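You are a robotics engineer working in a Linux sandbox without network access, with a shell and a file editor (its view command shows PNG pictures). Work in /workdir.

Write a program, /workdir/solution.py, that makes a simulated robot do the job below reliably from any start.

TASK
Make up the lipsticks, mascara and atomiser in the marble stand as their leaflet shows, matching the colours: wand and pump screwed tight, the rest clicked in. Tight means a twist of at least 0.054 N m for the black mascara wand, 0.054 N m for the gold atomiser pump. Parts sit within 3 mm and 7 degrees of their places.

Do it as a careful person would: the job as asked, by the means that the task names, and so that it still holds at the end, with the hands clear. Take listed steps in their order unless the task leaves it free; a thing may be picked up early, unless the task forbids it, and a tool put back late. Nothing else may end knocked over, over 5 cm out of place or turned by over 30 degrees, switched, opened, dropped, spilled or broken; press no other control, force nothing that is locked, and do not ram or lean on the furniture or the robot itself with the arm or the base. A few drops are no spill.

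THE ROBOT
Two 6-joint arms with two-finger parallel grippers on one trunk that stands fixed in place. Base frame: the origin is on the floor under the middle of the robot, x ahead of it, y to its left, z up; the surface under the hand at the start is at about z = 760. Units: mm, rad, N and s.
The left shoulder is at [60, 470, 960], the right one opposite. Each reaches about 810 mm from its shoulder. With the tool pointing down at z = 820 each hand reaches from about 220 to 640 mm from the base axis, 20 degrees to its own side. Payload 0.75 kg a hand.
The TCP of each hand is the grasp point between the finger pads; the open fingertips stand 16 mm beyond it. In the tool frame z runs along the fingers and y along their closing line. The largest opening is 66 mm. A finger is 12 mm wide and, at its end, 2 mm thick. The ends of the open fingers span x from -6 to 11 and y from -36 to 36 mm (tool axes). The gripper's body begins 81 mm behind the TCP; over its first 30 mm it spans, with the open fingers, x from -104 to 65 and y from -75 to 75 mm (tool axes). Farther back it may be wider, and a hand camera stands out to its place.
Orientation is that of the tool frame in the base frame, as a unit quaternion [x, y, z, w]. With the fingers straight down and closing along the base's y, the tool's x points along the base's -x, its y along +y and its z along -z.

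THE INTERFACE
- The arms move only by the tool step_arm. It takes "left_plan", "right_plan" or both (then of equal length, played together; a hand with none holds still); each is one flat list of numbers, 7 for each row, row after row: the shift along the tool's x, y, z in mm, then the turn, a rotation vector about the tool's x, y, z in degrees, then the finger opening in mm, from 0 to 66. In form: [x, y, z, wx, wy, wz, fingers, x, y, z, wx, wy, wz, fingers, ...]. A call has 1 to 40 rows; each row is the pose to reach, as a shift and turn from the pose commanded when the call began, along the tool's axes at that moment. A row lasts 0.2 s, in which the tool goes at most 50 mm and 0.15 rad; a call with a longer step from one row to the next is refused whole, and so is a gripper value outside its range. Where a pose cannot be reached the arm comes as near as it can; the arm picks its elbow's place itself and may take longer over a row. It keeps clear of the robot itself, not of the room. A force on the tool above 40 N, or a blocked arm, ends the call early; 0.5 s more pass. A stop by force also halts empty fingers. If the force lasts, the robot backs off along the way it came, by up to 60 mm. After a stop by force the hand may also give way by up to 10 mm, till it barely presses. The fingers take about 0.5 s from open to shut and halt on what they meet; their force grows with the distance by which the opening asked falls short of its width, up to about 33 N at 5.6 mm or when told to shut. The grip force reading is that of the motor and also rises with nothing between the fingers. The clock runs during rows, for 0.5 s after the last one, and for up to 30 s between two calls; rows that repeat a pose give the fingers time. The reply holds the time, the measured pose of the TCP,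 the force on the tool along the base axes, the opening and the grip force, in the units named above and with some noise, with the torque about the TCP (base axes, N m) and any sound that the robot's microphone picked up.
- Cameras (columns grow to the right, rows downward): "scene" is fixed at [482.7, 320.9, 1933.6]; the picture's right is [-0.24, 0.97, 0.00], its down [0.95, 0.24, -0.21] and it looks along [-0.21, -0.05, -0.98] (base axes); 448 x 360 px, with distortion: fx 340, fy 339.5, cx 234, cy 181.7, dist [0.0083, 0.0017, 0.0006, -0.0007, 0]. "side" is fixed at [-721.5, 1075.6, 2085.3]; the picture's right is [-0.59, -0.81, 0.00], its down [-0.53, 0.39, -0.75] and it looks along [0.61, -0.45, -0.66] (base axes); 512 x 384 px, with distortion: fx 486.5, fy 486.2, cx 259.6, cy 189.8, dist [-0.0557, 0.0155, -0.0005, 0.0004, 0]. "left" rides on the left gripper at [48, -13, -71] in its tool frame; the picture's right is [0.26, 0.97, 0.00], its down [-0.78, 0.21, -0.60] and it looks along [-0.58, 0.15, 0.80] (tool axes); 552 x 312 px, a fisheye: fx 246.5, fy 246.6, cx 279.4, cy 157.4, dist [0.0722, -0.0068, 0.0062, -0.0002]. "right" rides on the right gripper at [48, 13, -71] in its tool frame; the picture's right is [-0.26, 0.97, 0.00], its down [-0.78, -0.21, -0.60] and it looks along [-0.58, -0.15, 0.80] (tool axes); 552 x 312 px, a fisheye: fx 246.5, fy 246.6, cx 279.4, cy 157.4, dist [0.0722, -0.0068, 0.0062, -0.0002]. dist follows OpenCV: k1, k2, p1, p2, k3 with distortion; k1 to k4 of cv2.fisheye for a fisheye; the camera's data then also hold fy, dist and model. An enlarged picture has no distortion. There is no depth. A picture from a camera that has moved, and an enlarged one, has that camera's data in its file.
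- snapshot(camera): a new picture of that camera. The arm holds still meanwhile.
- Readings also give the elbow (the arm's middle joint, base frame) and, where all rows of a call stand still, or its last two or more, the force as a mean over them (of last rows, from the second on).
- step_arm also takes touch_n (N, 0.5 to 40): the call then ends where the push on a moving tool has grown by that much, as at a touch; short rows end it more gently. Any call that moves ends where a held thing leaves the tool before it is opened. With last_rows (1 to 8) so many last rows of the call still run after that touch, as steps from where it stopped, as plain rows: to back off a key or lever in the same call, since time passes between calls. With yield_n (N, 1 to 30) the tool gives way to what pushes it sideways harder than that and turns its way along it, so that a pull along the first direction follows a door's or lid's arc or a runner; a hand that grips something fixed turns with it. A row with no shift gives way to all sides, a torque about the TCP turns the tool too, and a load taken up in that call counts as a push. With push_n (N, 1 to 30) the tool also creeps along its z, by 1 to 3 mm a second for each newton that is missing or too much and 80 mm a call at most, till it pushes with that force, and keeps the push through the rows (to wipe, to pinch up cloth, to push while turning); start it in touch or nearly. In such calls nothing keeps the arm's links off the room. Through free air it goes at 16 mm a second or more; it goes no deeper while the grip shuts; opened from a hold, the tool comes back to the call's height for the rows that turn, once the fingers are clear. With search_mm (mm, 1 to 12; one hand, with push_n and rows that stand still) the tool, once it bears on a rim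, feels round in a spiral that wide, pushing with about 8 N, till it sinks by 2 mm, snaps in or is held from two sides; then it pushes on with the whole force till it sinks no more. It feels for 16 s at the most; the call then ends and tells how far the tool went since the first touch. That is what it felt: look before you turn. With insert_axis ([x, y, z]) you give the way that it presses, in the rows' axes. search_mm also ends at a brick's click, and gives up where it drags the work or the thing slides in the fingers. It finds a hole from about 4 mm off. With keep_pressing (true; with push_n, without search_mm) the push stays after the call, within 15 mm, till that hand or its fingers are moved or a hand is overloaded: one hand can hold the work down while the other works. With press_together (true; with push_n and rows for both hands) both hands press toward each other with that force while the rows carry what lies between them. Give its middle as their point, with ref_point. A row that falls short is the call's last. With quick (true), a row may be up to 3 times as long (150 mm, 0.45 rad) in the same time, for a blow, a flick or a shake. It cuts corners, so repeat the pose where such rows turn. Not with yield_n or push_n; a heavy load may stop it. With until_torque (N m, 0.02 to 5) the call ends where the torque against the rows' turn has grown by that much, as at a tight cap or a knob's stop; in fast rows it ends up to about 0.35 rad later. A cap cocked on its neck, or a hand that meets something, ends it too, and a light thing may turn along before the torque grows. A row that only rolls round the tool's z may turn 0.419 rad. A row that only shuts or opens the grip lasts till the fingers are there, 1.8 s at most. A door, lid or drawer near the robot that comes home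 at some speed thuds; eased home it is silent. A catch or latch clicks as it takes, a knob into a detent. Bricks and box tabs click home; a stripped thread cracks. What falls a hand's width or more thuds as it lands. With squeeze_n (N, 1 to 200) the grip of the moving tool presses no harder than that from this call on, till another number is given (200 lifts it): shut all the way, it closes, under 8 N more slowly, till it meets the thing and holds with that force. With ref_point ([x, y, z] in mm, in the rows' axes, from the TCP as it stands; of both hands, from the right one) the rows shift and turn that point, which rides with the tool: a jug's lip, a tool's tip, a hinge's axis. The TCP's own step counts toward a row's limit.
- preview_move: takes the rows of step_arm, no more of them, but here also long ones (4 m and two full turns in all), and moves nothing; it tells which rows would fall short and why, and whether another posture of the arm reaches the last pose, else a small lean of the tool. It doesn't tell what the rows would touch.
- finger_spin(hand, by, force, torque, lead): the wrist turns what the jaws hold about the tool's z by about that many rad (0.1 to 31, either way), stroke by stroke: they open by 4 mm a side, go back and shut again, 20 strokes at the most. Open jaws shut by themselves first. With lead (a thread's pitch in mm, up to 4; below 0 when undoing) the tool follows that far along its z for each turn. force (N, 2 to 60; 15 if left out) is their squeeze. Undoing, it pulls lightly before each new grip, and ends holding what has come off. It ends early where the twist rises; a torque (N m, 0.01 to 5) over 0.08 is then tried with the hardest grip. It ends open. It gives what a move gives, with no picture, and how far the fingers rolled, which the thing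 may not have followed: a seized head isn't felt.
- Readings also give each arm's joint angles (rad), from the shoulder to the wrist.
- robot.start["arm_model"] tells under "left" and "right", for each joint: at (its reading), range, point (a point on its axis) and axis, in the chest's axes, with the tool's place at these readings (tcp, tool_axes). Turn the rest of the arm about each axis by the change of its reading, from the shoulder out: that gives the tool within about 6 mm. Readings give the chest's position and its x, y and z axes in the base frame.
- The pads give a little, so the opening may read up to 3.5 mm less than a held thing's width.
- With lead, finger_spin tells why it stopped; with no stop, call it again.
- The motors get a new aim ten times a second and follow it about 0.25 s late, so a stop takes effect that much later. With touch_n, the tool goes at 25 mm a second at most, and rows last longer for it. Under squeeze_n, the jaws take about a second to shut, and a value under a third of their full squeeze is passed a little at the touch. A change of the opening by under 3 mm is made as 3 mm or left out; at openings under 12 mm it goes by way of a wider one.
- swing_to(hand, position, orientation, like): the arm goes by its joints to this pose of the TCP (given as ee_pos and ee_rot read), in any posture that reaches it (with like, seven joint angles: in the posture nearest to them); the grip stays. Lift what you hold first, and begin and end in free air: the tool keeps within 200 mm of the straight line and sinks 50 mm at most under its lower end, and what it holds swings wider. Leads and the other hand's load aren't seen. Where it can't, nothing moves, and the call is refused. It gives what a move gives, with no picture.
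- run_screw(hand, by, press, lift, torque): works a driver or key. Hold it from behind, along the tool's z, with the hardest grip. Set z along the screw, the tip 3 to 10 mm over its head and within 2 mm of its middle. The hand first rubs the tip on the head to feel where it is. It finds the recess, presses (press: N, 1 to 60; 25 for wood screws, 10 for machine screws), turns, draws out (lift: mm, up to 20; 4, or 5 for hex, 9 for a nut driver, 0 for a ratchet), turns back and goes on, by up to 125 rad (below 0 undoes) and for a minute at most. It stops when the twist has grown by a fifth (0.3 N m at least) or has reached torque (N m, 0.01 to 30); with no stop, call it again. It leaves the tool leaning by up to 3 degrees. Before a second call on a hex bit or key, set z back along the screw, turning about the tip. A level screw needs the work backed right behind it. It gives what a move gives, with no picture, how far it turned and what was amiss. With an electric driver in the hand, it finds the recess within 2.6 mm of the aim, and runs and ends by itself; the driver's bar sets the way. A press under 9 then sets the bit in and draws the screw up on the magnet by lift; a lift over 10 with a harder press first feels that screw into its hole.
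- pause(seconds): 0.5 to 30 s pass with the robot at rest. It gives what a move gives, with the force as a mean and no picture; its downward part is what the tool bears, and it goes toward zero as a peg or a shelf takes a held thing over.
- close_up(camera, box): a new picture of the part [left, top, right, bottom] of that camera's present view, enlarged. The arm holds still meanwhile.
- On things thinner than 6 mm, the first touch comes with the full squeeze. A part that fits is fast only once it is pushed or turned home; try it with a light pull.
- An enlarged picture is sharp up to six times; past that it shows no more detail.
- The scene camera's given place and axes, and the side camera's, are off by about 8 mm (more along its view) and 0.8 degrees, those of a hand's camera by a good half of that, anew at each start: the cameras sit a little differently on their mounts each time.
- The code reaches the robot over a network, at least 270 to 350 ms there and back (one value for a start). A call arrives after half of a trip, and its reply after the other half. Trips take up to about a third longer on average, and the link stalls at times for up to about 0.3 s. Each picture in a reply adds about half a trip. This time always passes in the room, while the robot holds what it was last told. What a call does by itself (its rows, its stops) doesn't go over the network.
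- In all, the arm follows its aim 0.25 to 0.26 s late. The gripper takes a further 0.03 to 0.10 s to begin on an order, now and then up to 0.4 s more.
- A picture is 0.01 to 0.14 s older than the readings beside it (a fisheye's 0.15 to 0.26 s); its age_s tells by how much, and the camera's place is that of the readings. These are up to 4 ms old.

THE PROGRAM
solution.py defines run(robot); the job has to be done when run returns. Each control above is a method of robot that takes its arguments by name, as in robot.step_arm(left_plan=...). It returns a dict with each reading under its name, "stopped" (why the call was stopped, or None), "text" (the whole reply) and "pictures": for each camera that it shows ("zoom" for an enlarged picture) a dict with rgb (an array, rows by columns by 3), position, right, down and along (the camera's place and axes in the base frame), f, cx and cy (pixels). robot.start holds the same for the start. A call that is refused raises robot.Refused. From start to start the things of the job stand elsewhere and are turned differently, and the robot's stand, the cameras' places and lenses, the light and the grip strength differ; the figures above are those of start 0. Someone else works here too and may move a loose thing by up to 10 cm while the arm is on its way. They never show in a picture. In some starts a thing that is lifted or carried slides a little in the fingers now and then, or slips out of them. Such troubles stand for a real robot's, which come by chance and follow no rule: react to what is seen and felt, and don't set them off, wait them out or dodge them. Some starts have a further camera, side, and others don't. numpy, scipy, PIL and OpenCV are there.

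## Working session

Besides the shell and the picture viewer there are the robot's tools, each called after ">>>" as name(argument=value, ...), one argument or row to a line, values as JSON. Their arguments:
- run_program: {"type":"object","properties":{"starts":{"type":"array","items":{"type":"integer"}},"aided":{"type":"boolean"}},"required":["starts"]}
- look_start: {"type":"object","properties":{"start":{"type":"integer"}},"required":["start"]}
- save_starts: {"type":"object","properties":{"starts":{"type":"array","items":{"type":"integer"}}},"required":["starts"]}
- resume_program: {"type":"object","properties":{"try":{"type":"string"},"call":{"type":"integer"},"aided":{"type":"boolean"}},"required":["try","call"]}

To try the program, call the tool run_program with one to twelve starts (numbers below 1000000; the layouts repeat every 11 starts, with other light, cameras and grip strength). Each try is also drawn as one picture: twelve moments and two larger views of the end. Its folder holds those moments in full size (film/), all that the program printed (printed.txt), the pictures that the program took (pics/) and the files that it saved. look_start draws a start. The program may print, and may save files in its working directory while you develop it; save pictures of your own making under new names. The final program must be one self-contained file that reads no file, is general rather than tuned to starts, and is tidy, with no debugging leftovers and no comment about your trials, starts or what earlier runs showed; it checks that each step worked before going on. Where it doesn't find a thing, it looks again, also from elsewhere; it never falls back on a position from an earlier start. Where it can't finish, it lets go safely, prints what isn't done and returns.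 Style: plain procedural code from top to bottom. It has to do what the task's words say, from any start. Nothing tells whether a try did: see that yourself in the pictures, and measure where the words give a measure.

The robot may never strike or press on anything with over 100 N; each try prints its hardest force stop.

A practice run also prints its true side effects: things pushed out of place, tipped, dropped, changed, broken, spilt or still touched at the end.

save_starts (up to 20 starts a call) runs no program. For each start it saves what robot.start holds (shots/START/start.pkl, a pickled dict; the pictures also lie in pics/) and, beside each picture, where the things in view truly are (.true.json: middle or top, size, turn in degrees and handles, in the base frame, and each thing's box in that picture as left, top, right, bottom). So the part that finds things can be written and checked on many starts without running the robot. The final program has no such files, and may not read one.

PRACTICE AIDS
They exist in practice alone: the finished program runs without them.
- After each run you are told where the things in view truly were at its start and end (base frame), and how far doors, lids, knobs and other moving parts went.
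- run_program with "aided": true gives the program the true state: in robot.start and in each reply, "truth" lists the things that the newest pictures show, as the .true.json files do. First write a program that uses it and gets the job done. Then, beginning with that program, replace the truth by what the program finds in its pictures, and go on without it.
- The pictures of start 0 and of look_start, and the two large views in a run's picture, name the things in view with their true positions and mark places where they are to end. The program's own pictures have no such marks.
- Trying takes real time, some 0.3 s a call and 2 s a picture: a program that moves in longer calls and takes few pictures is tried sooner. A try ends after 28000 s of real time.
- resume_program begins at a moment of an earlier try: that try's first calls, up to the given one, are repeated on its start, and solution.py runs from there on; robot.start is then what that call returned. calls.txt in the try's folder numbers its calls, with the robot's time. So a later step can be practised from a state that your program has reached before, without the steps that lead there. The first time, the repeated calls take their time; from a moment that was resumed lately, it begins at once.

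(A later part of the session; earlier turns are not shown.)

View /tmp/m.png

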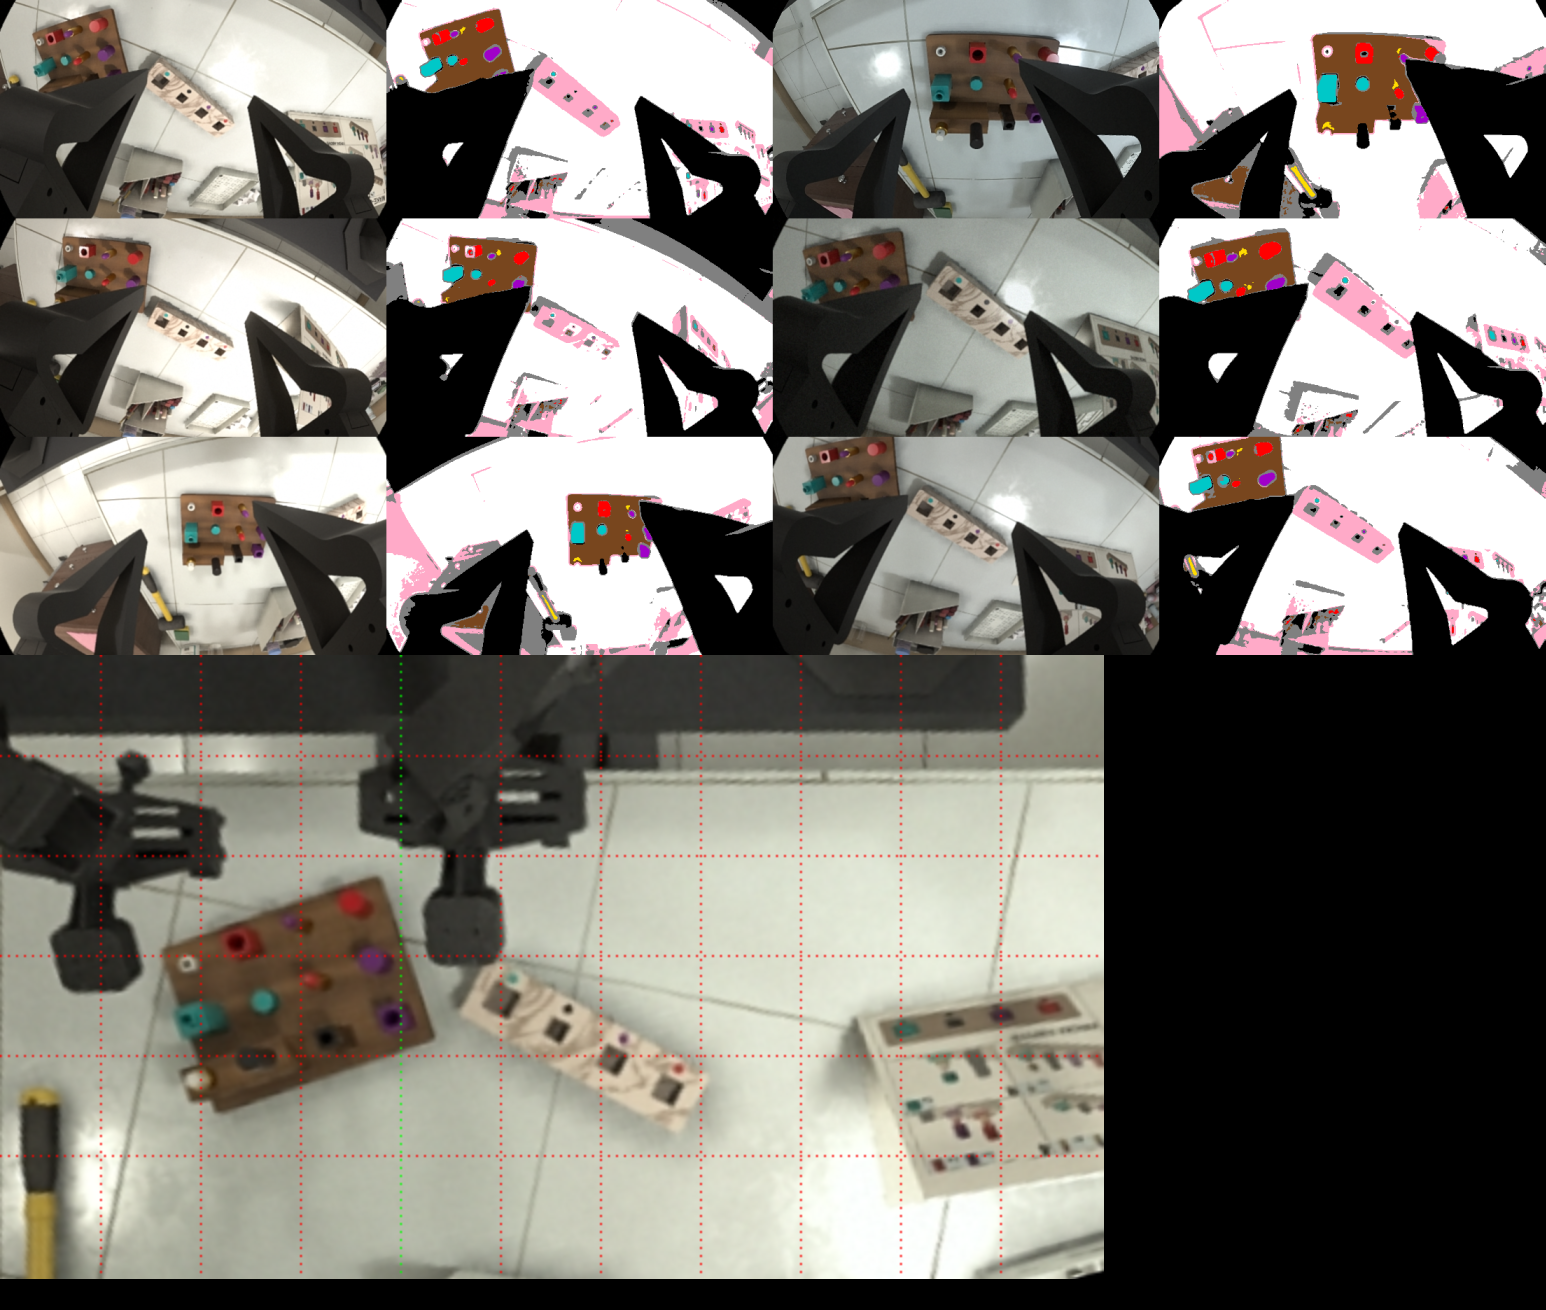

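```bash
cd /workdir; ls; ls dev runs; cat dev/base.py; cat dev/vis.py
```

```text
dev
pics
runs
shots
solution.py
start0
dev:
a1.py
a2.py
a3.py
a4.py
a5.py
a6.py
a7.py
a8.py
base.py
e1.py
e2.py
views_left.pkl
views_right.pkl
vis.py

runs:
002_start1
003_start5
004_start1
005_start1
005_start2
006_start1
006_start2
006_start3
007_start1
007_start4
import numpy as np, cv2, time, pickle, os, sys
from scipy.spatial.transform import Rotation as Rot
np.set_printoptions(suppress=True, linewidth=200, precision=3)
def rigid(p=(0,0,0), rv=(0,0,0)):
    T=np.eye(4); T[:3,:3]=cv2.Rodrigues(np.asarray(rv,float))[0]; T[:3,3]=p; return T
def inv(T):
    I=np.eye(4); I[:3,:3]=T[:3,:3].T; I[:3,3]=-T[:3,:3].T@T[:3,3]; return I
def rotvec(T): return Rot.from_matrix(T[:3,:3]).as_rotvec()
def apply(T,P): return np.asarray(P,float)@T[:3,:3].T+T[:3,3]
def pose(r,h):
    T=np.eye(4); T[:3,:3]=Rot.from_quat(r[h+'_ee_rot']).as_matrix(); T[:3,3]=r[h+'_ee_pos']; return T
def mk(p,yaw=0,tilt=0):
    T=np.eye(4); T[:3,:3]=Rot.from_euler('z',yaw,degrees=True).as_matrix()@Rot.from_euler('y',-tilt,degrees=True).as_matrix()@np.diag([-1.,1,-1]); T[:3,3]=p; return T
J6=[0,1,3,4,5,6]
def arm_of(start,h):
    m=start['arm_model'][h]
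    C=np.eye(4); C[:3,:3]=np.array(start['chest axes']).T; C[:3,3]=start['chest position']
    T=np.eye(4); T[:3,:3]=Rot.from_matrix(np.array(m['tool_axes']).T).as_matrix(); T[:3,3]=m['tcp']
    ax=np.array(m['axis'])[J6]@C[:3,:3].T; ax/=np.linalg.norm(ax,axis=1)[:,None]
    return dict(at=np.array(m['at'])[J6],pt=apply(C,np.array(m['point'])[J6]),ax=ax,T=C@T,range=np.array(m['range'])[J6])
def fk(a,q):
    G=np.eye(4); ax=np.zeros((6,3)); pt=np.zeros((6,3))
    for j in range(6):
        ax[j]=G[:3,:3]@a['ax'][j]; pt[j]=apply(G,a['pt'][j])
        E=rigid(rv=a['ax'][j]*(q[j]-a['at'][j])); E[:3,3]=a['pt'][j]-E[:3,:3]@a['pt'][j]
        G=G@E
    T=G@a['T']
    return T,np.vstack([np.cross(ax,T[:3,3]-pt).T,ax.T])
def diff(A,B): return np.r_[A[:3,3]-B[:3,3],Rot.from_matrix(A[:3,:3]@B[:3,:3].T).as_rotvec()]
def ik(a,T,q):
    q=np.array(q,float); W=np.array([1,1,1,200,200,200.])
    for i in range(40):
        F,J=fk(a,q); e=diff(T,F)*W; J=J*W[:,None]
        dq=np.linalg.solve(J.T@J+np.eye(6)*1.0,J.T@e); q+=dq*min(1,0.3/(np.abs(dq).max()+1e-12))
        if np.abs(dq).max()<1e-6: break
    return q
def cam_pose(p):
    T=np.eye(4); T[:3,:3]=Rot.from_matrix(np.array([p['right'],p['down'],p['along']]).T).as_matrix(); T[:3,3]=p['position']; return T
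def project(p,X):
    X=np.asarray(X,float); x,y,z=X[...,0],X[...,1],X[...,2]
    if p.get('model')=='fisheye':
        r=np.hypot(x,y)+1e-9; t=np.arctan2(r,z); k=p['dist']; t2=t*t
        s=t*(1+t2*(k[0]+t2*(k[1]+t2*(k[2]+t2*k[3]))))/r; u,v=x*s,y*s
    else:
        z=np.maximum(z,1e-3); u,v=x/z,y/z
        if 'dist' in p:
            k=p['dist']; r2=u*u+v*v; s=1+r2*(k[0]+r2*(k[1]+r2*k[4]))
            u,v=u*s+2*k[2]*u*v+k[3]*(r2+2*u*u),v*s+k[2]*(r2+2*v*v)+2*k[3]*u*v
    return np.stack([p['cx']+p['f']*u,p['cy']+p.get('fy',p['f'])*v],-1)
def rays(p,uv):
    uv=np.asarray(uv,float); u=(uv[...,0]-p['cx'])/p['f']; v=(uv[...,1]-p['cy'])/p.get('fy',p['f'])
    if p.get('model')=='fisheye':
        r=np.hypot(u,v)+1e-9; t=r.copy(); k=p['dist']
        for i in range(12):
            t2=t*t; t=r/(1+t2*(k[0]+t2*(k[1]+t2*(k[2]+t2*k[3]))))
        return np.stack([u/r*np.sin(t),v/r*np.sin(t),np.cos(t)],-1)
    d=np.stack([u,v,np.ones_like(u)],-1); return d/np.linalg.norm(d,axis=-1,keepdims=True)
from base import *
def ring(c,r,z,step=1.5):
    n=max(12,int(2*np.pi*r/step)); a=np.arange(n)*2*np.pi/n
    o=np.stack([np.cos(a),np.sin(a),0*a],1)
    return np.hstack([np.array([c[0],c[1],z])+r*o,np.stack([-o[:,1],o[:,0],0*a],1)])
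def seg(a,b,step=1.5):
    a=np.array(a,float);b=np.array(b,float);L=np.linalg.norm(b-a);n=max(2,int(L/step))
    return np.hstack([a+(b-a)*((np.arange(n)+.5)/n)[:,None],np.tile((b-a)/L,(n,1))])
def rect(c,hx,hy,z,r=1.0,step=1.5,n=None):
    x,y=c
    return np.vstack([seg((x-hx+r,y-hy,z),(x+hx-r,y-hy,z),step),seg((x+hx,y-hy+r,z),(x+hx,y+hy-r,z),step),seg((x+hx-r,y+hy,z),(x-hx+r,y+hy,z),step),seg((x-hx,y+hy-r,z),(x-hx,y-hy+r,z),step)])
def prep(p):
    if 'img' not in p:
        p['img']=cv2.GaussianBlur(p['rgb'].astype(np.float32),(0,0),0.7)
    return p['img']
def profiles(p,uv,nrm,reach,ds=0.5):
    s=np.arange(-reach-1,reach+1.01,ds); tan=nrm[:,::-1]*[1,-1]
    acc=0
    for k in (-1,0,1):
        xy=((uv+k*tan)[:,None]+s[None,:,None]*nrm[:,None]).astype(np.float32)
        acc=acc+cv2.remap(prep(p),xy[...,0],xy[...,1],cv2.INTER_CUBIC,borderMode=cv2.BORDER_REPLICATE)
    acc=acc/3
    return s[1:-1],(acc[:,2:]-acc[:,:-2])/(2*ds),acc[:,1:-1]
def normals(p,X,D):
    uv=project(p,X); t=project(p,X+0.2*D)-uv; t/=np.linalg.norm(t,axis=1)[:,None]+1e-12
    return uv,t[:,::-1]*[1,-1]
def find_edges(p,uv,nrm,reach):
    s,g,c=profiles(p,uv,nrm,reach); m=np.linalg.norm(g,axis=2)
    pk=(m[:,1:-1]>=m[:,:-2])&(m[:,1:-1]>m[:,2:])
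    sc=m[:,1:-1]*pk*np.exp(-0.5*(s[1:-1]/reach*1.2)**2)
    i=sc.argmax(1)+1; k=np.arange(len(uv)); a,b,c=m[k,i-1],m[k,i],m[k,i+1]
    off=s[i]+0.5*0.5*(a-c)/np.minimum(a-2*b+c,-1e-6)
    return off,np.where(sc.max(1)>0,b,0)
def inside(p,uv,m=3):
    H,W=p['rgb'].shape[:2]; return (uv[:,0]>m)&(uv[:,1]>m)&(uv[:,0]<W-1-m)&(uv[:,1]<H-1-m)
def fit(p,C,edges,reaches=(6,4,3,2,1.5,1.5),prior=None):
    """C: camera<-object"""
    for reach in reaches:
        E=edges(C) if callable(edges) else edges
        X=apply(C,E[:,:3]); D=E[:,3:6]@C[:3,:3].T
        uv,n=normals(p,X,D); ok=inside(p,uv)&(X[:,2]>0); X,uv,n,E=X[ok],uv[ok],n[ok],E[ok]
        off,st=find_edges(p,uv,n,reach)
        G=np.stack([((project(p,X+0.01*e)-uv)*n).sum(1)/0.01 for e in np.eye(3)],1)
        J=np.hstack([G,np.cross(X,G)]); w0=np.clip(st/8,0,1)**2; d=np.zeros(6)
        for it in range(6):
            r=off-J@d; w=w0/(1+(r/(0.25*reach))**2)**(1 if it<2 else 2)
            d=np.linalg.solve((J*w[:,None]).T@J+np.diag([.01]*3+[10]*3),(J*w[:,None]).T@off)
        C=rigid(d[:3],d[3:])@C
    r=off-J@d
    return C,dict(uv=uv+n*(J@d)[:,None],r=r,st=st,n=n,w=w,E=E,hit=uv+n*off[:,None],H=(J*w[:,None]).T@J)
def shift_search(p,C,E,R=40):
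    X=apply(C,E[:,:3]); uv,n=normals(p,X,E[:,3:6]@C[:3,:3].T); ok=inside(p,uv,-R); uv,n,X=uv[ok],n[ok],X[ok]
    im=cv2.GaussianBlur(p['rgb'].astype(np.float32),(0,0),1.5)
    gx=cv2.Sobel(im,-1,1,0)/8; gy=cv2.Sobel(im,-1,0,1)/8
    xx,yy,xy=(gx*gx).sum(2),(gy*gy).sum(2),(gx*gy).sum(2); m=xx+yy+30
    c2=np.pad((xx-yy)/m,2*R+2); s2=np.pad(2*xy/m,2*R+2)
    S=np.zeros((2*R+1,2*R+1))
    for (u,v),(a,b) in zip(np.round(uv).astype(int)+R+2,n):
        S+=(a*a-b*b)*c2[v:v+2*R+1,u:u+2*R+1]+2*a*b*s2[v:v+2*R+1,u:u+2*R+1]
    v,u=np.unravel_index(S.argmax(),S.shape); c=uv.mean(0)
    a=rays(p,c); b=rays(p,c+[u-R,v-R])
    return rigid(rv=np.cross(a,b))@C,S.max()/len(uv)
def draw(p,info,k=2):
    im=cv2.resize(p['rgb'][:,:,::-1],None,fx=k,fy=k,interpolation=cv2.INTER_CUBIC)
    for uv,r,s in zip(info['uv'],info['r'],info['st']):
        cv2.circle(im,tuple(np.round(((uv+.5)*k-.5)*16).astype(int).tolist()),12,(0,255,0) if abs(r)<0.6 and s>3 else (0,0,255),-1,cv2.LINE_AA,4)
    return im
def tile(ims,c,path='/tmp/m.png'):
    H=max(i.shape[0] for i in ims);W=max(i.shape[1] for i in ims)
    ims=[np.pad(i,((0,H-i.shape[0]),(0,W-i.shape[1]),(0,0))) for i in ims]; ims+=[ims[0]*0]*(-len(ims)%c)
    cv2.imwrite(path,np.vstack([np.hstack(ims[r:r+c]) for r in range(0,len(ims),c)]))
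def truth_pose(r,name):
    t=[x for x in r['truth'] if x['name']==name][0]; return rigid(t['centre'][:2]+[760],[0,0,np.radians(t['yaw'])])
from scipy.spatial import ConvexHull
def segn(a,b,n,t0=0,t1=1):
    a=np.array(a,float);b=np.array(b,float);L=np.linalg.norm(b-a)
    return np.hstack([a+(b-a)*(t0+(t1-t0)*(np.arange(n)+.5)/n)[:,None],np.tile((b-a)/L,(n,1))])
def ringn(c,r,z,n):
    a=np.arange(n)*2*np.pi/n; o=np.stack([np.cos(a),np.sin(a),0*a],1)
    return np.hstack([np.array([c[0],c[1],z])+r*o,np.stack([-o[:,1],o[:,0],0*a],1)])
def rectn(c,hx,hy,z,r,nx,ny):
    x,y=c
    return np.vstack([segn((x-hx+r,y-hy,z),(x+hx-r,y-hy,z),nx),segn((x+hx,y-hy+r,z),(x+hx,y+hy-r,z),ny),segn((x+hx-r,y+hy,z),(x-hx+r,y+hy,z),nx),segn((x-hx,y+hy-r,z),(x-hx,y-hy+r,z),ny)])
NOM={'left':inv(rigid((48,-12.6,-71.45),(-0.54396,-0.41853,1.2637))),'right':inv(rigid((48,12.6,-71.45),(-0.44845,-0.58215,1.75987)))}
def finger_edges(gap):
    out=[]
    for s in (1,-1):
        g=gap/2-0.06
        out+=[segn((8.56,s*g,15.04),(-1.17,s*g,15.04),10,.1,.9),segn((-1.17,s*g,15.04),(-19.37,s*(g+5.04),-34.96),20,.03,.8),segn((8.56,s*(g+2.1),15.04),(16.61,s*(g+19.42),-24.96),20,.03,.8)]
    return np.vstack(out)
def finger_solids(gap,m=1.0):
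    out=[]
    for s in (1,-1):
        g=gap/2
        V=[(x,s*(g+y),z) for xs,ys,z in (((9+m,-1.2-m),(-m,2.1+m),15+m),((18+m,-18-m),(4.5-m,21.5+m),-30)) for x in xs for y in ys]
        out.append(np.unique(ConvexHull(V).equations.round(6),axis=0))
        V=[(x,s*(g+y),z) for xs,ys,z in (((20,-20),(4,23),-26),((28,-28),(4,25),-38),((28,-28),(5,25),-80)) for x in xs for y in ys]
        out.append(np.unique(ConvexHull(V).equations.round(6),axis=0))
    return out
def hidden(eye,X,solids):
    h=np.zeros(len(X),bool); D=X-eye
    for S in solids:
        a=S[:,:3]@eye+S[:,3]; b=D@S[:,:3].T
        with np.errstate(divide='ignore',invalid='ignore'): t=-a/b
        h|=np.maximum(np.where(b<0,t,0).max(1),0)<np.where(b>=0,t,1).min(1).clip(None,1)
    return h
def calib_mount(h,shots):
    grid=np.stack(np.meshgrid(*[np.arange(-9,9.1,1.)]*2,np.arange(-14,14.1,2.)),-1).reshape(-1,3); sc=0; C=NOM[h]
    for p,g in shots:
        E=finger_edges(g); Xc=apply(C,E[:,:3]); uv,n=normals(p,Xc,E[:,3:]@C[:3,:3].T)
        mid=np.vstack([np.tile(uv[o:o+50].mean(0),(50,1)) for o in (0,50)]); n=n*np.sign(((uv-mid)*n).sum(1))[:,None]
        L=np.log(cv2.GaussianBlur(p['rgb'].max(2).astype(np.float32),(0,0),1)+15); U=project(p,Xc[None]+grid[:,None])
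        f=lambda U: cv2.remap(L,U[...,0].astype(np.float32),U[...,1].astype(np.float32),1)
        sc=sc+np.clip(f(U+2*n)-f(U-2*n),-.5,.6).mean(1)
    x=np.r_[grid[sc.argmax()],0,0,0]; pw=np.array([1/3]*3+[1/.005]*3)
    for reach in (4,3,2,2,2):
        C=rigid(x[:3],x[3:])@NOM[h]; H=np.diag(pw**2); b=-pw**2*x
        for p,g in shots:
            E=finger_edges(g); X=apply(C,E[:,:3]); uv,n=normals(p,X,E[:,3:]@C[:3,:3].T); off,st=find_edges(p,uv,n,reach)
            w=(np.clip(st/10,0,1)/(1+(off/(0.4*reach))**2))**2
            G=np.stack([((project(p,X+0.01*e)-uv)*n).sum(1)/0.01 for e in np.eye(3)],1); J=np.hstack([G,np.cross(X,G)])
            H+=(J*w[:,None]).T@J; b+=(J*w[:,None]).T@off
        x+=np.linalg.solve(H,b)
    return rigid(x[:3],x[3:])@NOM[h]
def bundle(views,model,th,fixed=(),reaches=(3,3,2,2,1.5,1.5),verbose=True):
    """views: list of dict(p,C,mask(C,E)); model(th,C)->E with constant count"""
    th=np.array(th,float); free=[j for j in range(len(th)) if j not in fixed]
    for reach in reaches:
        H=np.eye(len(free))*0.1; b=np.zeros(len(free)); back=[]; res=[]
        for v in views:
            p,C=v['p'],v['C']; E=model(th,v); X=apply(C,E[:,:3]); uv,n=normals(p,X,E[:,3:6]@C[:3,:3].T)
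            ok=inside(p,uv)&(X[:,2]>0)&v['mask'](C,E,th); X,uv,n=X[ok],uv[ok],n[ok]
            k=max(1,p['f']/500)
            off,st=find_edges(p,uv,n,reach*k); w=np.clip(st/8,0,1)**2/(1+(off/(0.3*reach*k))**2)**2
            G=np.stack([((project(p,X+0.01*e)-uv)*n).sum(1)/0.01 for e in np.eye(3)],1); Jc=np.hstack([G,np.cross(X,G)])
            Jt=np.stack([(G*(apply(C,model(th+1e-3*np.eye(len(th))[j],v)[ok,:3])-X)).sum(1)/1e-3 for j in free],1)
            A=np.linalg.inv((Jc*w[:,None]).T@Jc+np.diag([.01]*3+[10]*3)); B=(Jc*w[:,None]).T@Jt; c=(Jc*w[:,None]).T@off
            H+=(Jt*w[:,None]).T@Jt-B.T@A@B; b+=(Jt*w[:,None]).T@off-B.T@A@c; back.append((A,B,c)); res.append(off[st>6]); v['info']=dict(uv=uv,r=off/k,st=st)
        d=np.linalg.solve(H,b); th[free]+=d
        for v,(A,B,c) in zip(views,back):
            x=A@(c-B@d); v['C']=rigid(x[:3],x[3:])@v['C']
    if verbose: print('med res',np.median(np.abs(np.concatenate(res))))
    sd=np.zeros(len(th)); sd[free]=np.sqrt(np.diag(np.linalg.inv(H)))*0.3
    return th,sd
def outline(hx,hy,c):
    a=(np.arange(4)[:,None]+np.linspace(0,1,13)[None])*np.pi/2
    s=np.array([[1,1],[-1,1],[-1,-1],[1,-1]])[:,None]*[hx-c,hy-c]
    return (s+c*np.stack([np.cos(a),np.sin(a)],-1)).reshape(-1,2)
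def rim(t,z,n):
    x,y,hx,hy,c=t[:5]
    return ringn((x,y),hx,z,4*n) if c is None else rectn((x,y),hx,hy,z,c+.5,n,n)
def sides(t,eye,n):
    x,y,hx,hy,c,z0,z1=t; P=outline(hx,hy,hx if c is None else c)+[x,y]
    d=np.array([x,y])-eye[:2]; Q=P-eye[:2]; a=np.arctan2(d[0]*Q[:,1]-d[1]*Q[:,0],Q@d)
    return np.vstack([segn((*P[i],z0),(*P[i],z1),n,.05,.95) for i in (a.argmin(),a.argmax())])
def solid(t,m=0.25):
    x,y,hx,hy,c,z0,z1=t; a=np.arange(16)*np.pi/8; N=np.stack([np.cos(a),np.sin(a)],1); c=hx if c is None else c
    d=np.abs(N)@[hx-c,hy-c]+c*0.98-m+N@[x,y]
    return np.vstack([np.c_[N,np.zeros(16),-d],[0,0,1,-z1+m],[0,0,-1,z0+m]])
```

```bash
cd /workdir; cat dev/a8.py; cat dev/e2.py; cat dev/a6.py; cat dev/a7.py
```

```text
from vis import *
def classes(rgb):
    im=cv2.GaussianBlur(rgb.astype(np.float32),(0,0),0.8); lum=im.min(2)
    lo,hi=np.percentile(lum[lum>0.3*np.percentile(lum,97)],[40,90]); white=np.median(im[(lum>=lo)&(lum<=hi)],0)
    h,s,v=cv2.split(cv2.cvtColor(im/white.astype(np.float32),cv2.COLOR_RGB2HSV))
    near=lambda c,w: np.abs((h-c+180)%360-180)<w
    return dict(table=(s<.08)&(v>.55),marble=near(20,28)&(s>=.08)&(s<.33)&(v>.5),wood=near(26,14)&(s>=.33)&(v>.12),black=(v<.33)&(s*v<.06),gold=near(40,10)&(s>.62)&(v>.3),
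        red=near(356,14)&(s>.45)&(v>.2),purple=near(283,30)&(s>.25)&(s*v>.08),teal=near(178,22)&(s>.3)&(s*v>.1))
COL=dict(table=(255,255,255),marble=(200,170,255),wood=(30,70,120),black=(0,0,0),gold=(0,220,255),red=(0,0,255),purple=(200,0,160),teal=(200,200,0))
ims=[]
for i,h in ((0,'left'),(2,'right'),(7,'left'),(9,'left'),(13,'right'),(16,'left')):
    r=pickle.load(open(f'../shots/{i}/start.pkl','rb')); p=r['pictures'][h]; o=p['rgb']*0+128
    for k,m in classes(p['rgb']).items(): o[m]=COL[k]
    ims+=[p['rgb'][:,:,::-1],o]
r=pickle.load(open('../shots/0/start.pkl','rb')); p=r['pictures']['scene']
for z in (760,):
    X,Y=np.meshgrid(np.arange(100,724,2.),np.arange(-400,704,2.),indexing='ij'); uv=project(p,apply(inv(cam_pose(p)),np.stack([X,Y,X*0+z],-1))).astype(np.float32)
    o=cv2.remap(np.ascontiguousarray(p['rgb'][:,:,::-1]),uv[...,0],uv[...,1],1)
    for x in range(200,700,100): o[(x-100)//2,::4]=(0,0,255)
    for y in range(-300,700,100): o[::4,(y+400)//2]=(0,0,255) if y else (0,255,0)
    ims.append(o)
tile(ims[:12],4,'/tmp/a.png'); a=cv2.resize(cv2.imread('/tmp/a.png'),None,fx=.7,fy=.7,interpolation=cv2.INTER_AREA); tile([a,cv2.resize(o,None,fx=2,fy=2)],1)
def run(robot):
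    log=[('start',robot.start,None)]
    try: run2(robot,log)
    finally: pickle.dump(log,open('log.pkl','wb'))
def run2(robot,log):
    S=robot.start
    cmd={}
    def swing(h,T):
        r=robot.swing_to(hand=h,position=T[:3,3].tolist(),orientation=Rot.from_matrix(T[:3,:3]).as_quat().tolist()); cmd[h]=T; log.append(('swing',r,(h,T))); return r
    def grip(g): robot.step_arm(left_plan=[0,0,0,0,0,0,g]*2,right_plan=[0,0,0,0,0,0,g]*2)
    def snap(h): log.append(('snap',robot.snapshot(camera=h),(h,cmd.get(h))))
    def zoom(h,b): log.append(('zoom',robot.close_up(camera=h,box=b),(h,cmd.get(h))))
    def zoom_at(h,X,size):
        p=robot.snapshot(camera=h)['pictures'][h]; c=apply(inv(cam_pose(p)),X); u=project(p,c); s=p['f']*size/np.linalg.norm(c)
        zoom(h,[int(max(0,u[0]-s)),int(max(0,u[1]-s*.8)),int(u[0]+s),int(u[1]+s*.8)])
    swing('left',mk([400,330,900],0)); swing('right',mk([400,-290,900],0))
    for g in (66,45,24,10):
        grip(g); snap('left'); snap('right')
        if g==24: zoom('left',[210,100,350,220]); zoom('right',[210,100,350,220])
    grip(40)
    swing('left',mk([370,150,920],0)); swing('right',mk([370,-130,920],90))
    zoom_at('scene',[370,150,1000],150); zoom_at('scene',[370,-130,1000],150)
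    zoom_at('scene',[370,150,945],60); zoom_at('scene',[370,-130,945],60)
    swing('left',mk([370,150,920],40)); swing('right',mk([370,-130,920],-60))
    zoom_at('scene',[370,150,1000],150); zoom_at('scene',[370,-130,1000],150)
    zoom_at('scene',[370,150,945],60); zoom_at('scene',[370,-130,945],60)
from vis import *
from scipy.optimize import least_squares
V=pickle.load(open('views_left.pkl','rb'))
for st in (1,2,3):
    vs=[v for v in V if v['st']==st]; A=arm_of(vs[0]['S'],'left')
    qs=[ik(A,pose(v['r'],'left'),np.array(v['r']['left_joint angles'])[J6]) for v in vs]
    def res(x,full=False):
        out=[]
        for v,q in zip(vs,qs):
            T=fk(A,q+x[:6])[0]@rigid(x[9:12],x[12:15]); Tt=rigid([x[6],x[7],0])@v['W']@rigid(rv=[0,0,x[8]])@inv(v['C'])@v['M']
            out.append(diff(Tt,T)*[1,1,1,200,200,200])
        out=np.array(out)
        return out if full else np.r_[out.ravel(),x[:6]/0.03*.5,x[6:8]/.4*.5,x[8]/.005*.5,x[9:12]/.5*.5,x[12:15]/.004*.5]
    x=least_squares(res,np.zeros(15)).x; R=res(x,True); print(st,np.degrees(x[:6]),x[6:12],R.std(0))
    rows=[]
    for v,q,e in zip(vs,qs,R):
        J=fk(A,q)[1]; dq=np.linalg.solve(J,e/[1,1,1,200,200,200]); qc=ik(A,v['cmd'],q); rows.append(np.r_[dq,q-qc]*1000)
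    rows=np.array(rows)
    if st==1: print(np.round(rows,1))
    print('corr',[round(np.corrcoef(rows[:,j],rows[:,6+j])[0,1],2) for j in range(6)],rows[:,:6].std(0))
    print(np.array([v['cam'][:3,3]-(pose(v['r'],'left')@inv(NOM['left']))[:3,3] for v in vs]).std(0),np.array([v['cam'][:3,3]-(pose(v['r'],'left')@inv(NOM['left']))[:3,3] for v in vs]).mean(0))
from vis import *
P=dict(hx=112,hy=85,zt=13,pu=58,pv=56,phx=46,phy=15,pz=68,sp=58,v0=-2,case=12,casez=43,caseh=8.4,bar=10,barz=65,barh=5.5,fl=14,flz=58,fn=7,fnz=67,fh=4.5,
 rf=8,rfz=45,cov=11,covz=47,nk=7.5,nkz=25,nkh=4,wd=10,wdz=110,pc=10.5,pcz=82,ph=6.5,phz=97,tc=10.5,tcz=27)
K=list(P)
def tiers(th):
    globals().update(zip(K,th)); U=np.array([-1.5,-.5,.5,1.5])*sp; V=v0+np.array([-1,0,1])*sp; T=[];Hh=[]
    def add(i,j,h,c,z0,z1,hole=None):
        T.append((U[i],V[j],h,h,c,z0,z1))
        if hole: Hh.append((U[i],V[j],hole,z1))
    add(2,0,case,1.5,zt,casez,caseh);add(0,2,case,1.5,zt,casez,caseh);add(1,2,bar,1.5,zt,barz,barh);add(3,1,fl,1.5,zt,flz);add(3,1,fn,None,flz,fnz,fh)
    add(1,1,rf,None,zt,rfz);add(1,0,rf,None,zt,rfz);add(0,0,cov,None,zt,covz);add(0,1,cov,None,zt,covz);add(3,0,nk,None,zt,nkz,nkh);add(2,2,wd,None,pz,wdz)
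    add(3,2,pc,None,pz,pcz);add(3,2,ph,None,pcz,phz);add(2,1,tc,None,zt,tcz)
    return [(0,0,hx,hy,6,0,zt),(pu,pv,phx,phy,0.5,zt,pz)]+T,Hh
def model(th,v):
    T,Hh=tiers(th); eye=inv(v['C'])[:3,3]
    return np.vstack([rim(T[0],zt,40),rim(T[1],pz,16),sides(T[1],eye,12)]+[rim(t,t[6],6) for t in T[2:]]+[sides(t,eye,10) for t in T[2:]]+[ringn(h[:2],h[2],h[3],16) for h in Hh])
th=np.array(list(P.values()),float); views=[]
def mk_mask(fs,M):
    def mask(C,E,th_=None):
        T,_=tiers(th if th_ is None else th_); bul=[(t[0],t[1],6,6,None,t[6],62) for t in T[7:9]]
        ok=~hidden(inv(C)[:3,3],E[:,:3],[solid(t) for t in T+bul])
        return ok&~hidden(inv(M)[:3,3],apply(inv(M)@C,E[:,:3]),fs) if fs else ok
    return mask
for st in (1,2,3):
    log=pickle.load(open(f'../runs/006_start{st}/log.pkl','rb')); W=truth_pose(log[0][1],'refill block'); L=[]
    for tag,r,c in log:
        if 'left_ee_pos' in r: last=r
        if tag=='snap' and c[0]=='right': L.append((r['pictures']['right'],last,c[1]))
    M=calib_mount('right',[(p,r['right_finger_gap']) for p,r,c in L if r['right_finger_gap']>15][:6])
    for p,r,c in L:
        mask=mk_mask(finger_solids(r['right_finger_gap']),M); C=M@inv(pose(r,'right'))@W
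        def ed(C): E=model(th,dict(C=C)); return E[mask(C,E)]
        C,s=shift_search(p,C,ed(C)); C,info=fit(p,C,ed,(8,6,6,4,4,3,3,2))
        views.append(dict(p=p,C=C,mask=mask,M=M,r=r,W=W,st=st,S=log[0][1],cmd=c))
import json
p=json.load(open('../runs/002_start1/pics/006_zoom.json')); p['rgb']=cv2.imread('../runs/002_start1/pics/006_zoom.png')[:,:,::-1]
W=views[0]['W']; mask=mk_mask(None,None); C=inv(cam_pose(p))@W
C,s=shift_search(p,C,ed(C),50); C,info=fit(p,C,ed,(8,6,6,4,4,3,3,2)); views.append(dict(p=p,C=C,mask=mask))
th,sd=bundle(views,model,th,fixed=(K.index('sp'),K.index('zt'),K.index('v0')),reaches=(4,3,3,2,2,1.5,1.5)); print({k:round(float(t),2) for k,t in zip(K,th)})
print([round(float(np.mean((np.abs(v['info']['r'])<.5)&(v['info']['st']>3))),2) for v in views])
tile([draw(v['p'],v['info'],2) for v in (views[4],views[-1])],2)
pickle.dump([{k:x for k,x in v.items() if k not in('mask','p')}|{'cam':cam_pose(v['p'])} for v in views[:-1]],open('views_right.pkl','wb'))
```

View /workdir/start0/pics/000_scene.png

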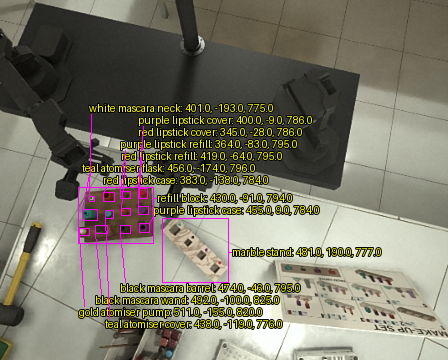

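View /workdir/start0/pics/000_right.png

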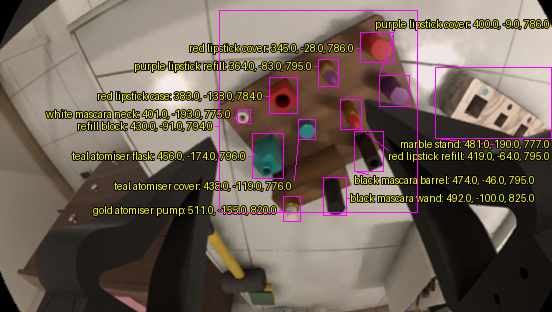

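```bash
cd /workdir; python3 -c "
import pickle,json
r=pickle.load(open('shots/0/start.pkl','rb'))
print(json.dumps(r['arm_model']))
print(r.keys())
"; cat shots/0/pics/*scene*.true.json | head -c 4000; ls runs/006_start1 runs/006_start1/pics
```

```text
{"left": {"at": [0.88314, 0.17506, 0.0, 1.42209, 0.0, 1.56696, 0.87877], "range": [[-3.05433, 3.05433], [-1.81514, 1.22173], [0.0, 0.0], [0.03491, 3.10669], [-3.05433, 3.05433], [-1.8326, 2.19911], [-3.05433, 3.05433]], "point": [[60.0, 470.0, -48.0], [60.0, 470.0, 0.0], [60.0, 470.0, 0.0], [130.4, 384.3, 285.0], [257.3, 229.8, 279.8], [320.7, 152.6, 277.1], [319.2, 154.4, 172.4]], "axis": [[0.0, 0.0, -1.0], [0.7727, 0.6347, 0.0], [0.0, 0.0, 0.0], [0.7727, 0.6347, 0.0], [-0.6345, 0.7725, 0.0264], [0.7727, 0.6347, 0.0], [0.0143, -0.0173, 0.9997]], "slides": [false, false, false, false, false, false, false], "tcp": [317.9, 156.0, 77.4], "tool_axes": [[-0.9999, 0.0035, 0.0136], [0.0037, 0.9998, 0.0173], [-0.0135, 0.0173, -0.9998]]}, "right": {"at": [0.90967, 0.31346, 0.0, 1.41895, 0.00122, 1.43257, 0.90495], "range": [[-3.05433, 3.05433], [-1.81514, 1.22173], [0.0, 0.0], [0.03491, 3.10669], [-3.05433, 3.05433], [-1.8326, 2.19911], [-3.05433, 3.05433]], "point": [[60.0, -470.0, -48.1], [60.0, -470.0, 0.0], [60.0, -470.0, 0.0], [151.6, -352.2, 267.0], [272.8, -196.4, 234.8], [333.4, -118.5, 218.7], [331.8, -120.4, 114.0]], "axis": [[0.0, 0.0, 1.0], [-0.7893, 0.614, 0.0], [0.0, 0.0, 0.0], [-0.7893, 0.614, 0.0], [0.6059, 0.779, -0.161], [-0.7892, 0.6141, 0.0012], [-0.0153, -0.0177, -0.9997]], "slides": [false, false, false, false, false, false, false], "tcp": [330.4, -122.1, 19.0], "tool_axes": [[-0.9999, -0.0036, 0.0146], [-0.0039, 0.9998, -0.0177], [-0.0145, -0.0177, -0.9997]]}}
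dict_keys(['stopped', 'text', 'clock', 'left_ee_pos', 'left_ee_rot', 'left_ft_force', 'left_ft_torque', 'left_finger_gap', 'left_gripper_force', 'left_joint angles', 'left_elbow', 'right_ee_pos', 'right_ee_rot', 'right_ft_force', 'right_ft_torque', 'right_finger_gap', 'right_gripper_force', 'right_joint angles', 'right_elbow', 'chest position', 'chest axes', 'pictures', 'arm_model'])
{"time_s": 0.0, "things": [{"name": "marble stand", "centre": [481.0, 190.0, 777.0], "size": [240.0, 64.0, 34.0], "yaw": -119.0, "tilt": 0, "foot_top_z": [760.0, 794.0], "box": [162, 218, 228, 282]}, {"name": "red lipstick case", "centre": [383.0, -138.0, 784.0], "size": [24.0, 24.0, 38.0], "yaw": -71.0, "tilt": 0, "foot_top_z": [765.0, 803.0], "box": [103, 192, 114, 201]}, {"name": "purple lipstick case", "centre": [455.0, 9.0, 784.0], "size": [24.0, 24.0, 38.0], "yaw": -71.0, "tilt": 0, "foot_top_z": [765.0, 803.0], "box": [139, 223, 149, 232]}, {"name": "black mascara barrel", "centre": [474.0, -46.0, 795.0], "size": [20.0, 20.0, 60.0], "yaw": -71.0, "tilt": 0, "foot_top_z": [765.0, 825.0], "box": [120, 225, 130, 233]}, {"name": "teal atomiser flask", "centre": [456.0, -174.0, 796.0], "size": [28.0, 28.0, 62.0], "yaw": -71.0, "tilt": 0, "foot_top_z": [765.0, 827.0], "box": [82, 209, 97, 220]}, {"name": "red lipstick refill", "centre": [419.0, -64.0, 795.0], "size": [16.0, 16.0, 60.0], "yaw": -71.0, "tilt": 0, "foot_top_z": [765.0, 825.0], "box": [121, 208, 130, 215]}, {"name": "purple lipstick refill", "centre": [364.0, -83.0, 795.0], "size": [16.0, 16.0, 60.0], "yaw": -71.0, "tilt": 0, "foot_top_z": [765.0, 825.0], "box": [120, 191, 130, 198]}, {"name": "red lipstick cover", "centre": [345.0, -28.0, 786.0], "size": [23.0, 23.0, 43.0], "yaw": -71.0, "tilt": 0, "foot_top_z": [765.0, 808.0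], "box": [138, 188, 147, 198]}, {"name": "purple lipstick cover", "centre": [400.0, -9.0, 786.0], "size": [23.0, 23.0, 43.0], "yaw": -71.0, "tilt": 0, "foot_top_z": [765.0, 808.0], "box": [138, 206, 148, 214]}, {"name": "white mascara neck", "centre": [401.0, -193.0, 775.0], "size": [15.0, 15.0, 20.0], "yaw": -71.0, "tilt": 0, "foot_top_z": [765.0, 785.0], "box": [89, 196, 94, 201]}, {"name": "black mascara wand", "centre": [492.0, -100.0, 825.0], "size": [21.0, 21.0, 90.0], "yaw": -71.0, "tilt": 0, "foot_top_z": [780.0, 870.0], "box": [95, 225, 107, 233]}, {"name": "gold atomiser pump", "centre": [511.0, -155.0, 820.0], "size": [21.0, 21.0, 73.0], "yaw": -71.0, "tilt": 0, "foot_top_z": [784.0, 857.0], "box": [79, 228, 89, 235]}, {"name": "teal atomiser cover", "centre": [438.0, -119.0, 776.0], "size": [21.0, 21.0, 22.0], "yaw": -71.0, "tilt": 0, "foot_top_z": [765.0, 787.0], "box": [105, 210, 113, 218]}, {"name": "refill block", "centre": [430.0, -91.0, 794.0], "size": [224.0, 170.0, 68.0], "yaw": -71.0, "tilt": 0, "foot_top_z": [760.0, 828.0], "box": [78, 187, 153, 243]}]}runs/006_start1:
calls.txt
film
film.png
log.pkl
pics
printed.txt
solution.py

runs/006_start1/pics:
000_left.json
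000_left.png
000_right.json
000_right.png
000_scene.json
000_scene.png
000_side.json
000_side.png
105_left.json
105_left.png
107_left.json
107_left.png
110_left.json
110_left.png
112_left.json
112_left.png
115_left.json
115_left.png
117_left.json
117_left.png
120_left.json
120_left.png
122_left.json
122_left.png
124_left.json
124_left.png
126_left.json
126_left.png
129_left.json
129_left.png
131_left.json
131_left.png
133_left.json
133_left.png
136_left.json
136_left.png
138_left.json
138_left.png
140_left.json
140_left.png
145_right.json
145_right.png
147_right.json
147_right.png
149_right.json
149_right.png
152_right.json
152_right.png
154_right.json
154_right.png
156_right.json
156_right.png
158_right.json
158_right.png
161_right.json
161_right.png
163_right.json
163_right.png
165_right.json
165_right.png
167_right.json
167_right.png
169_right.json
169_right.png
172_right.json
172_right.png
174_right.json
174_right.png
176_right.json
176_right.png
179_right.json
179_right.png
```

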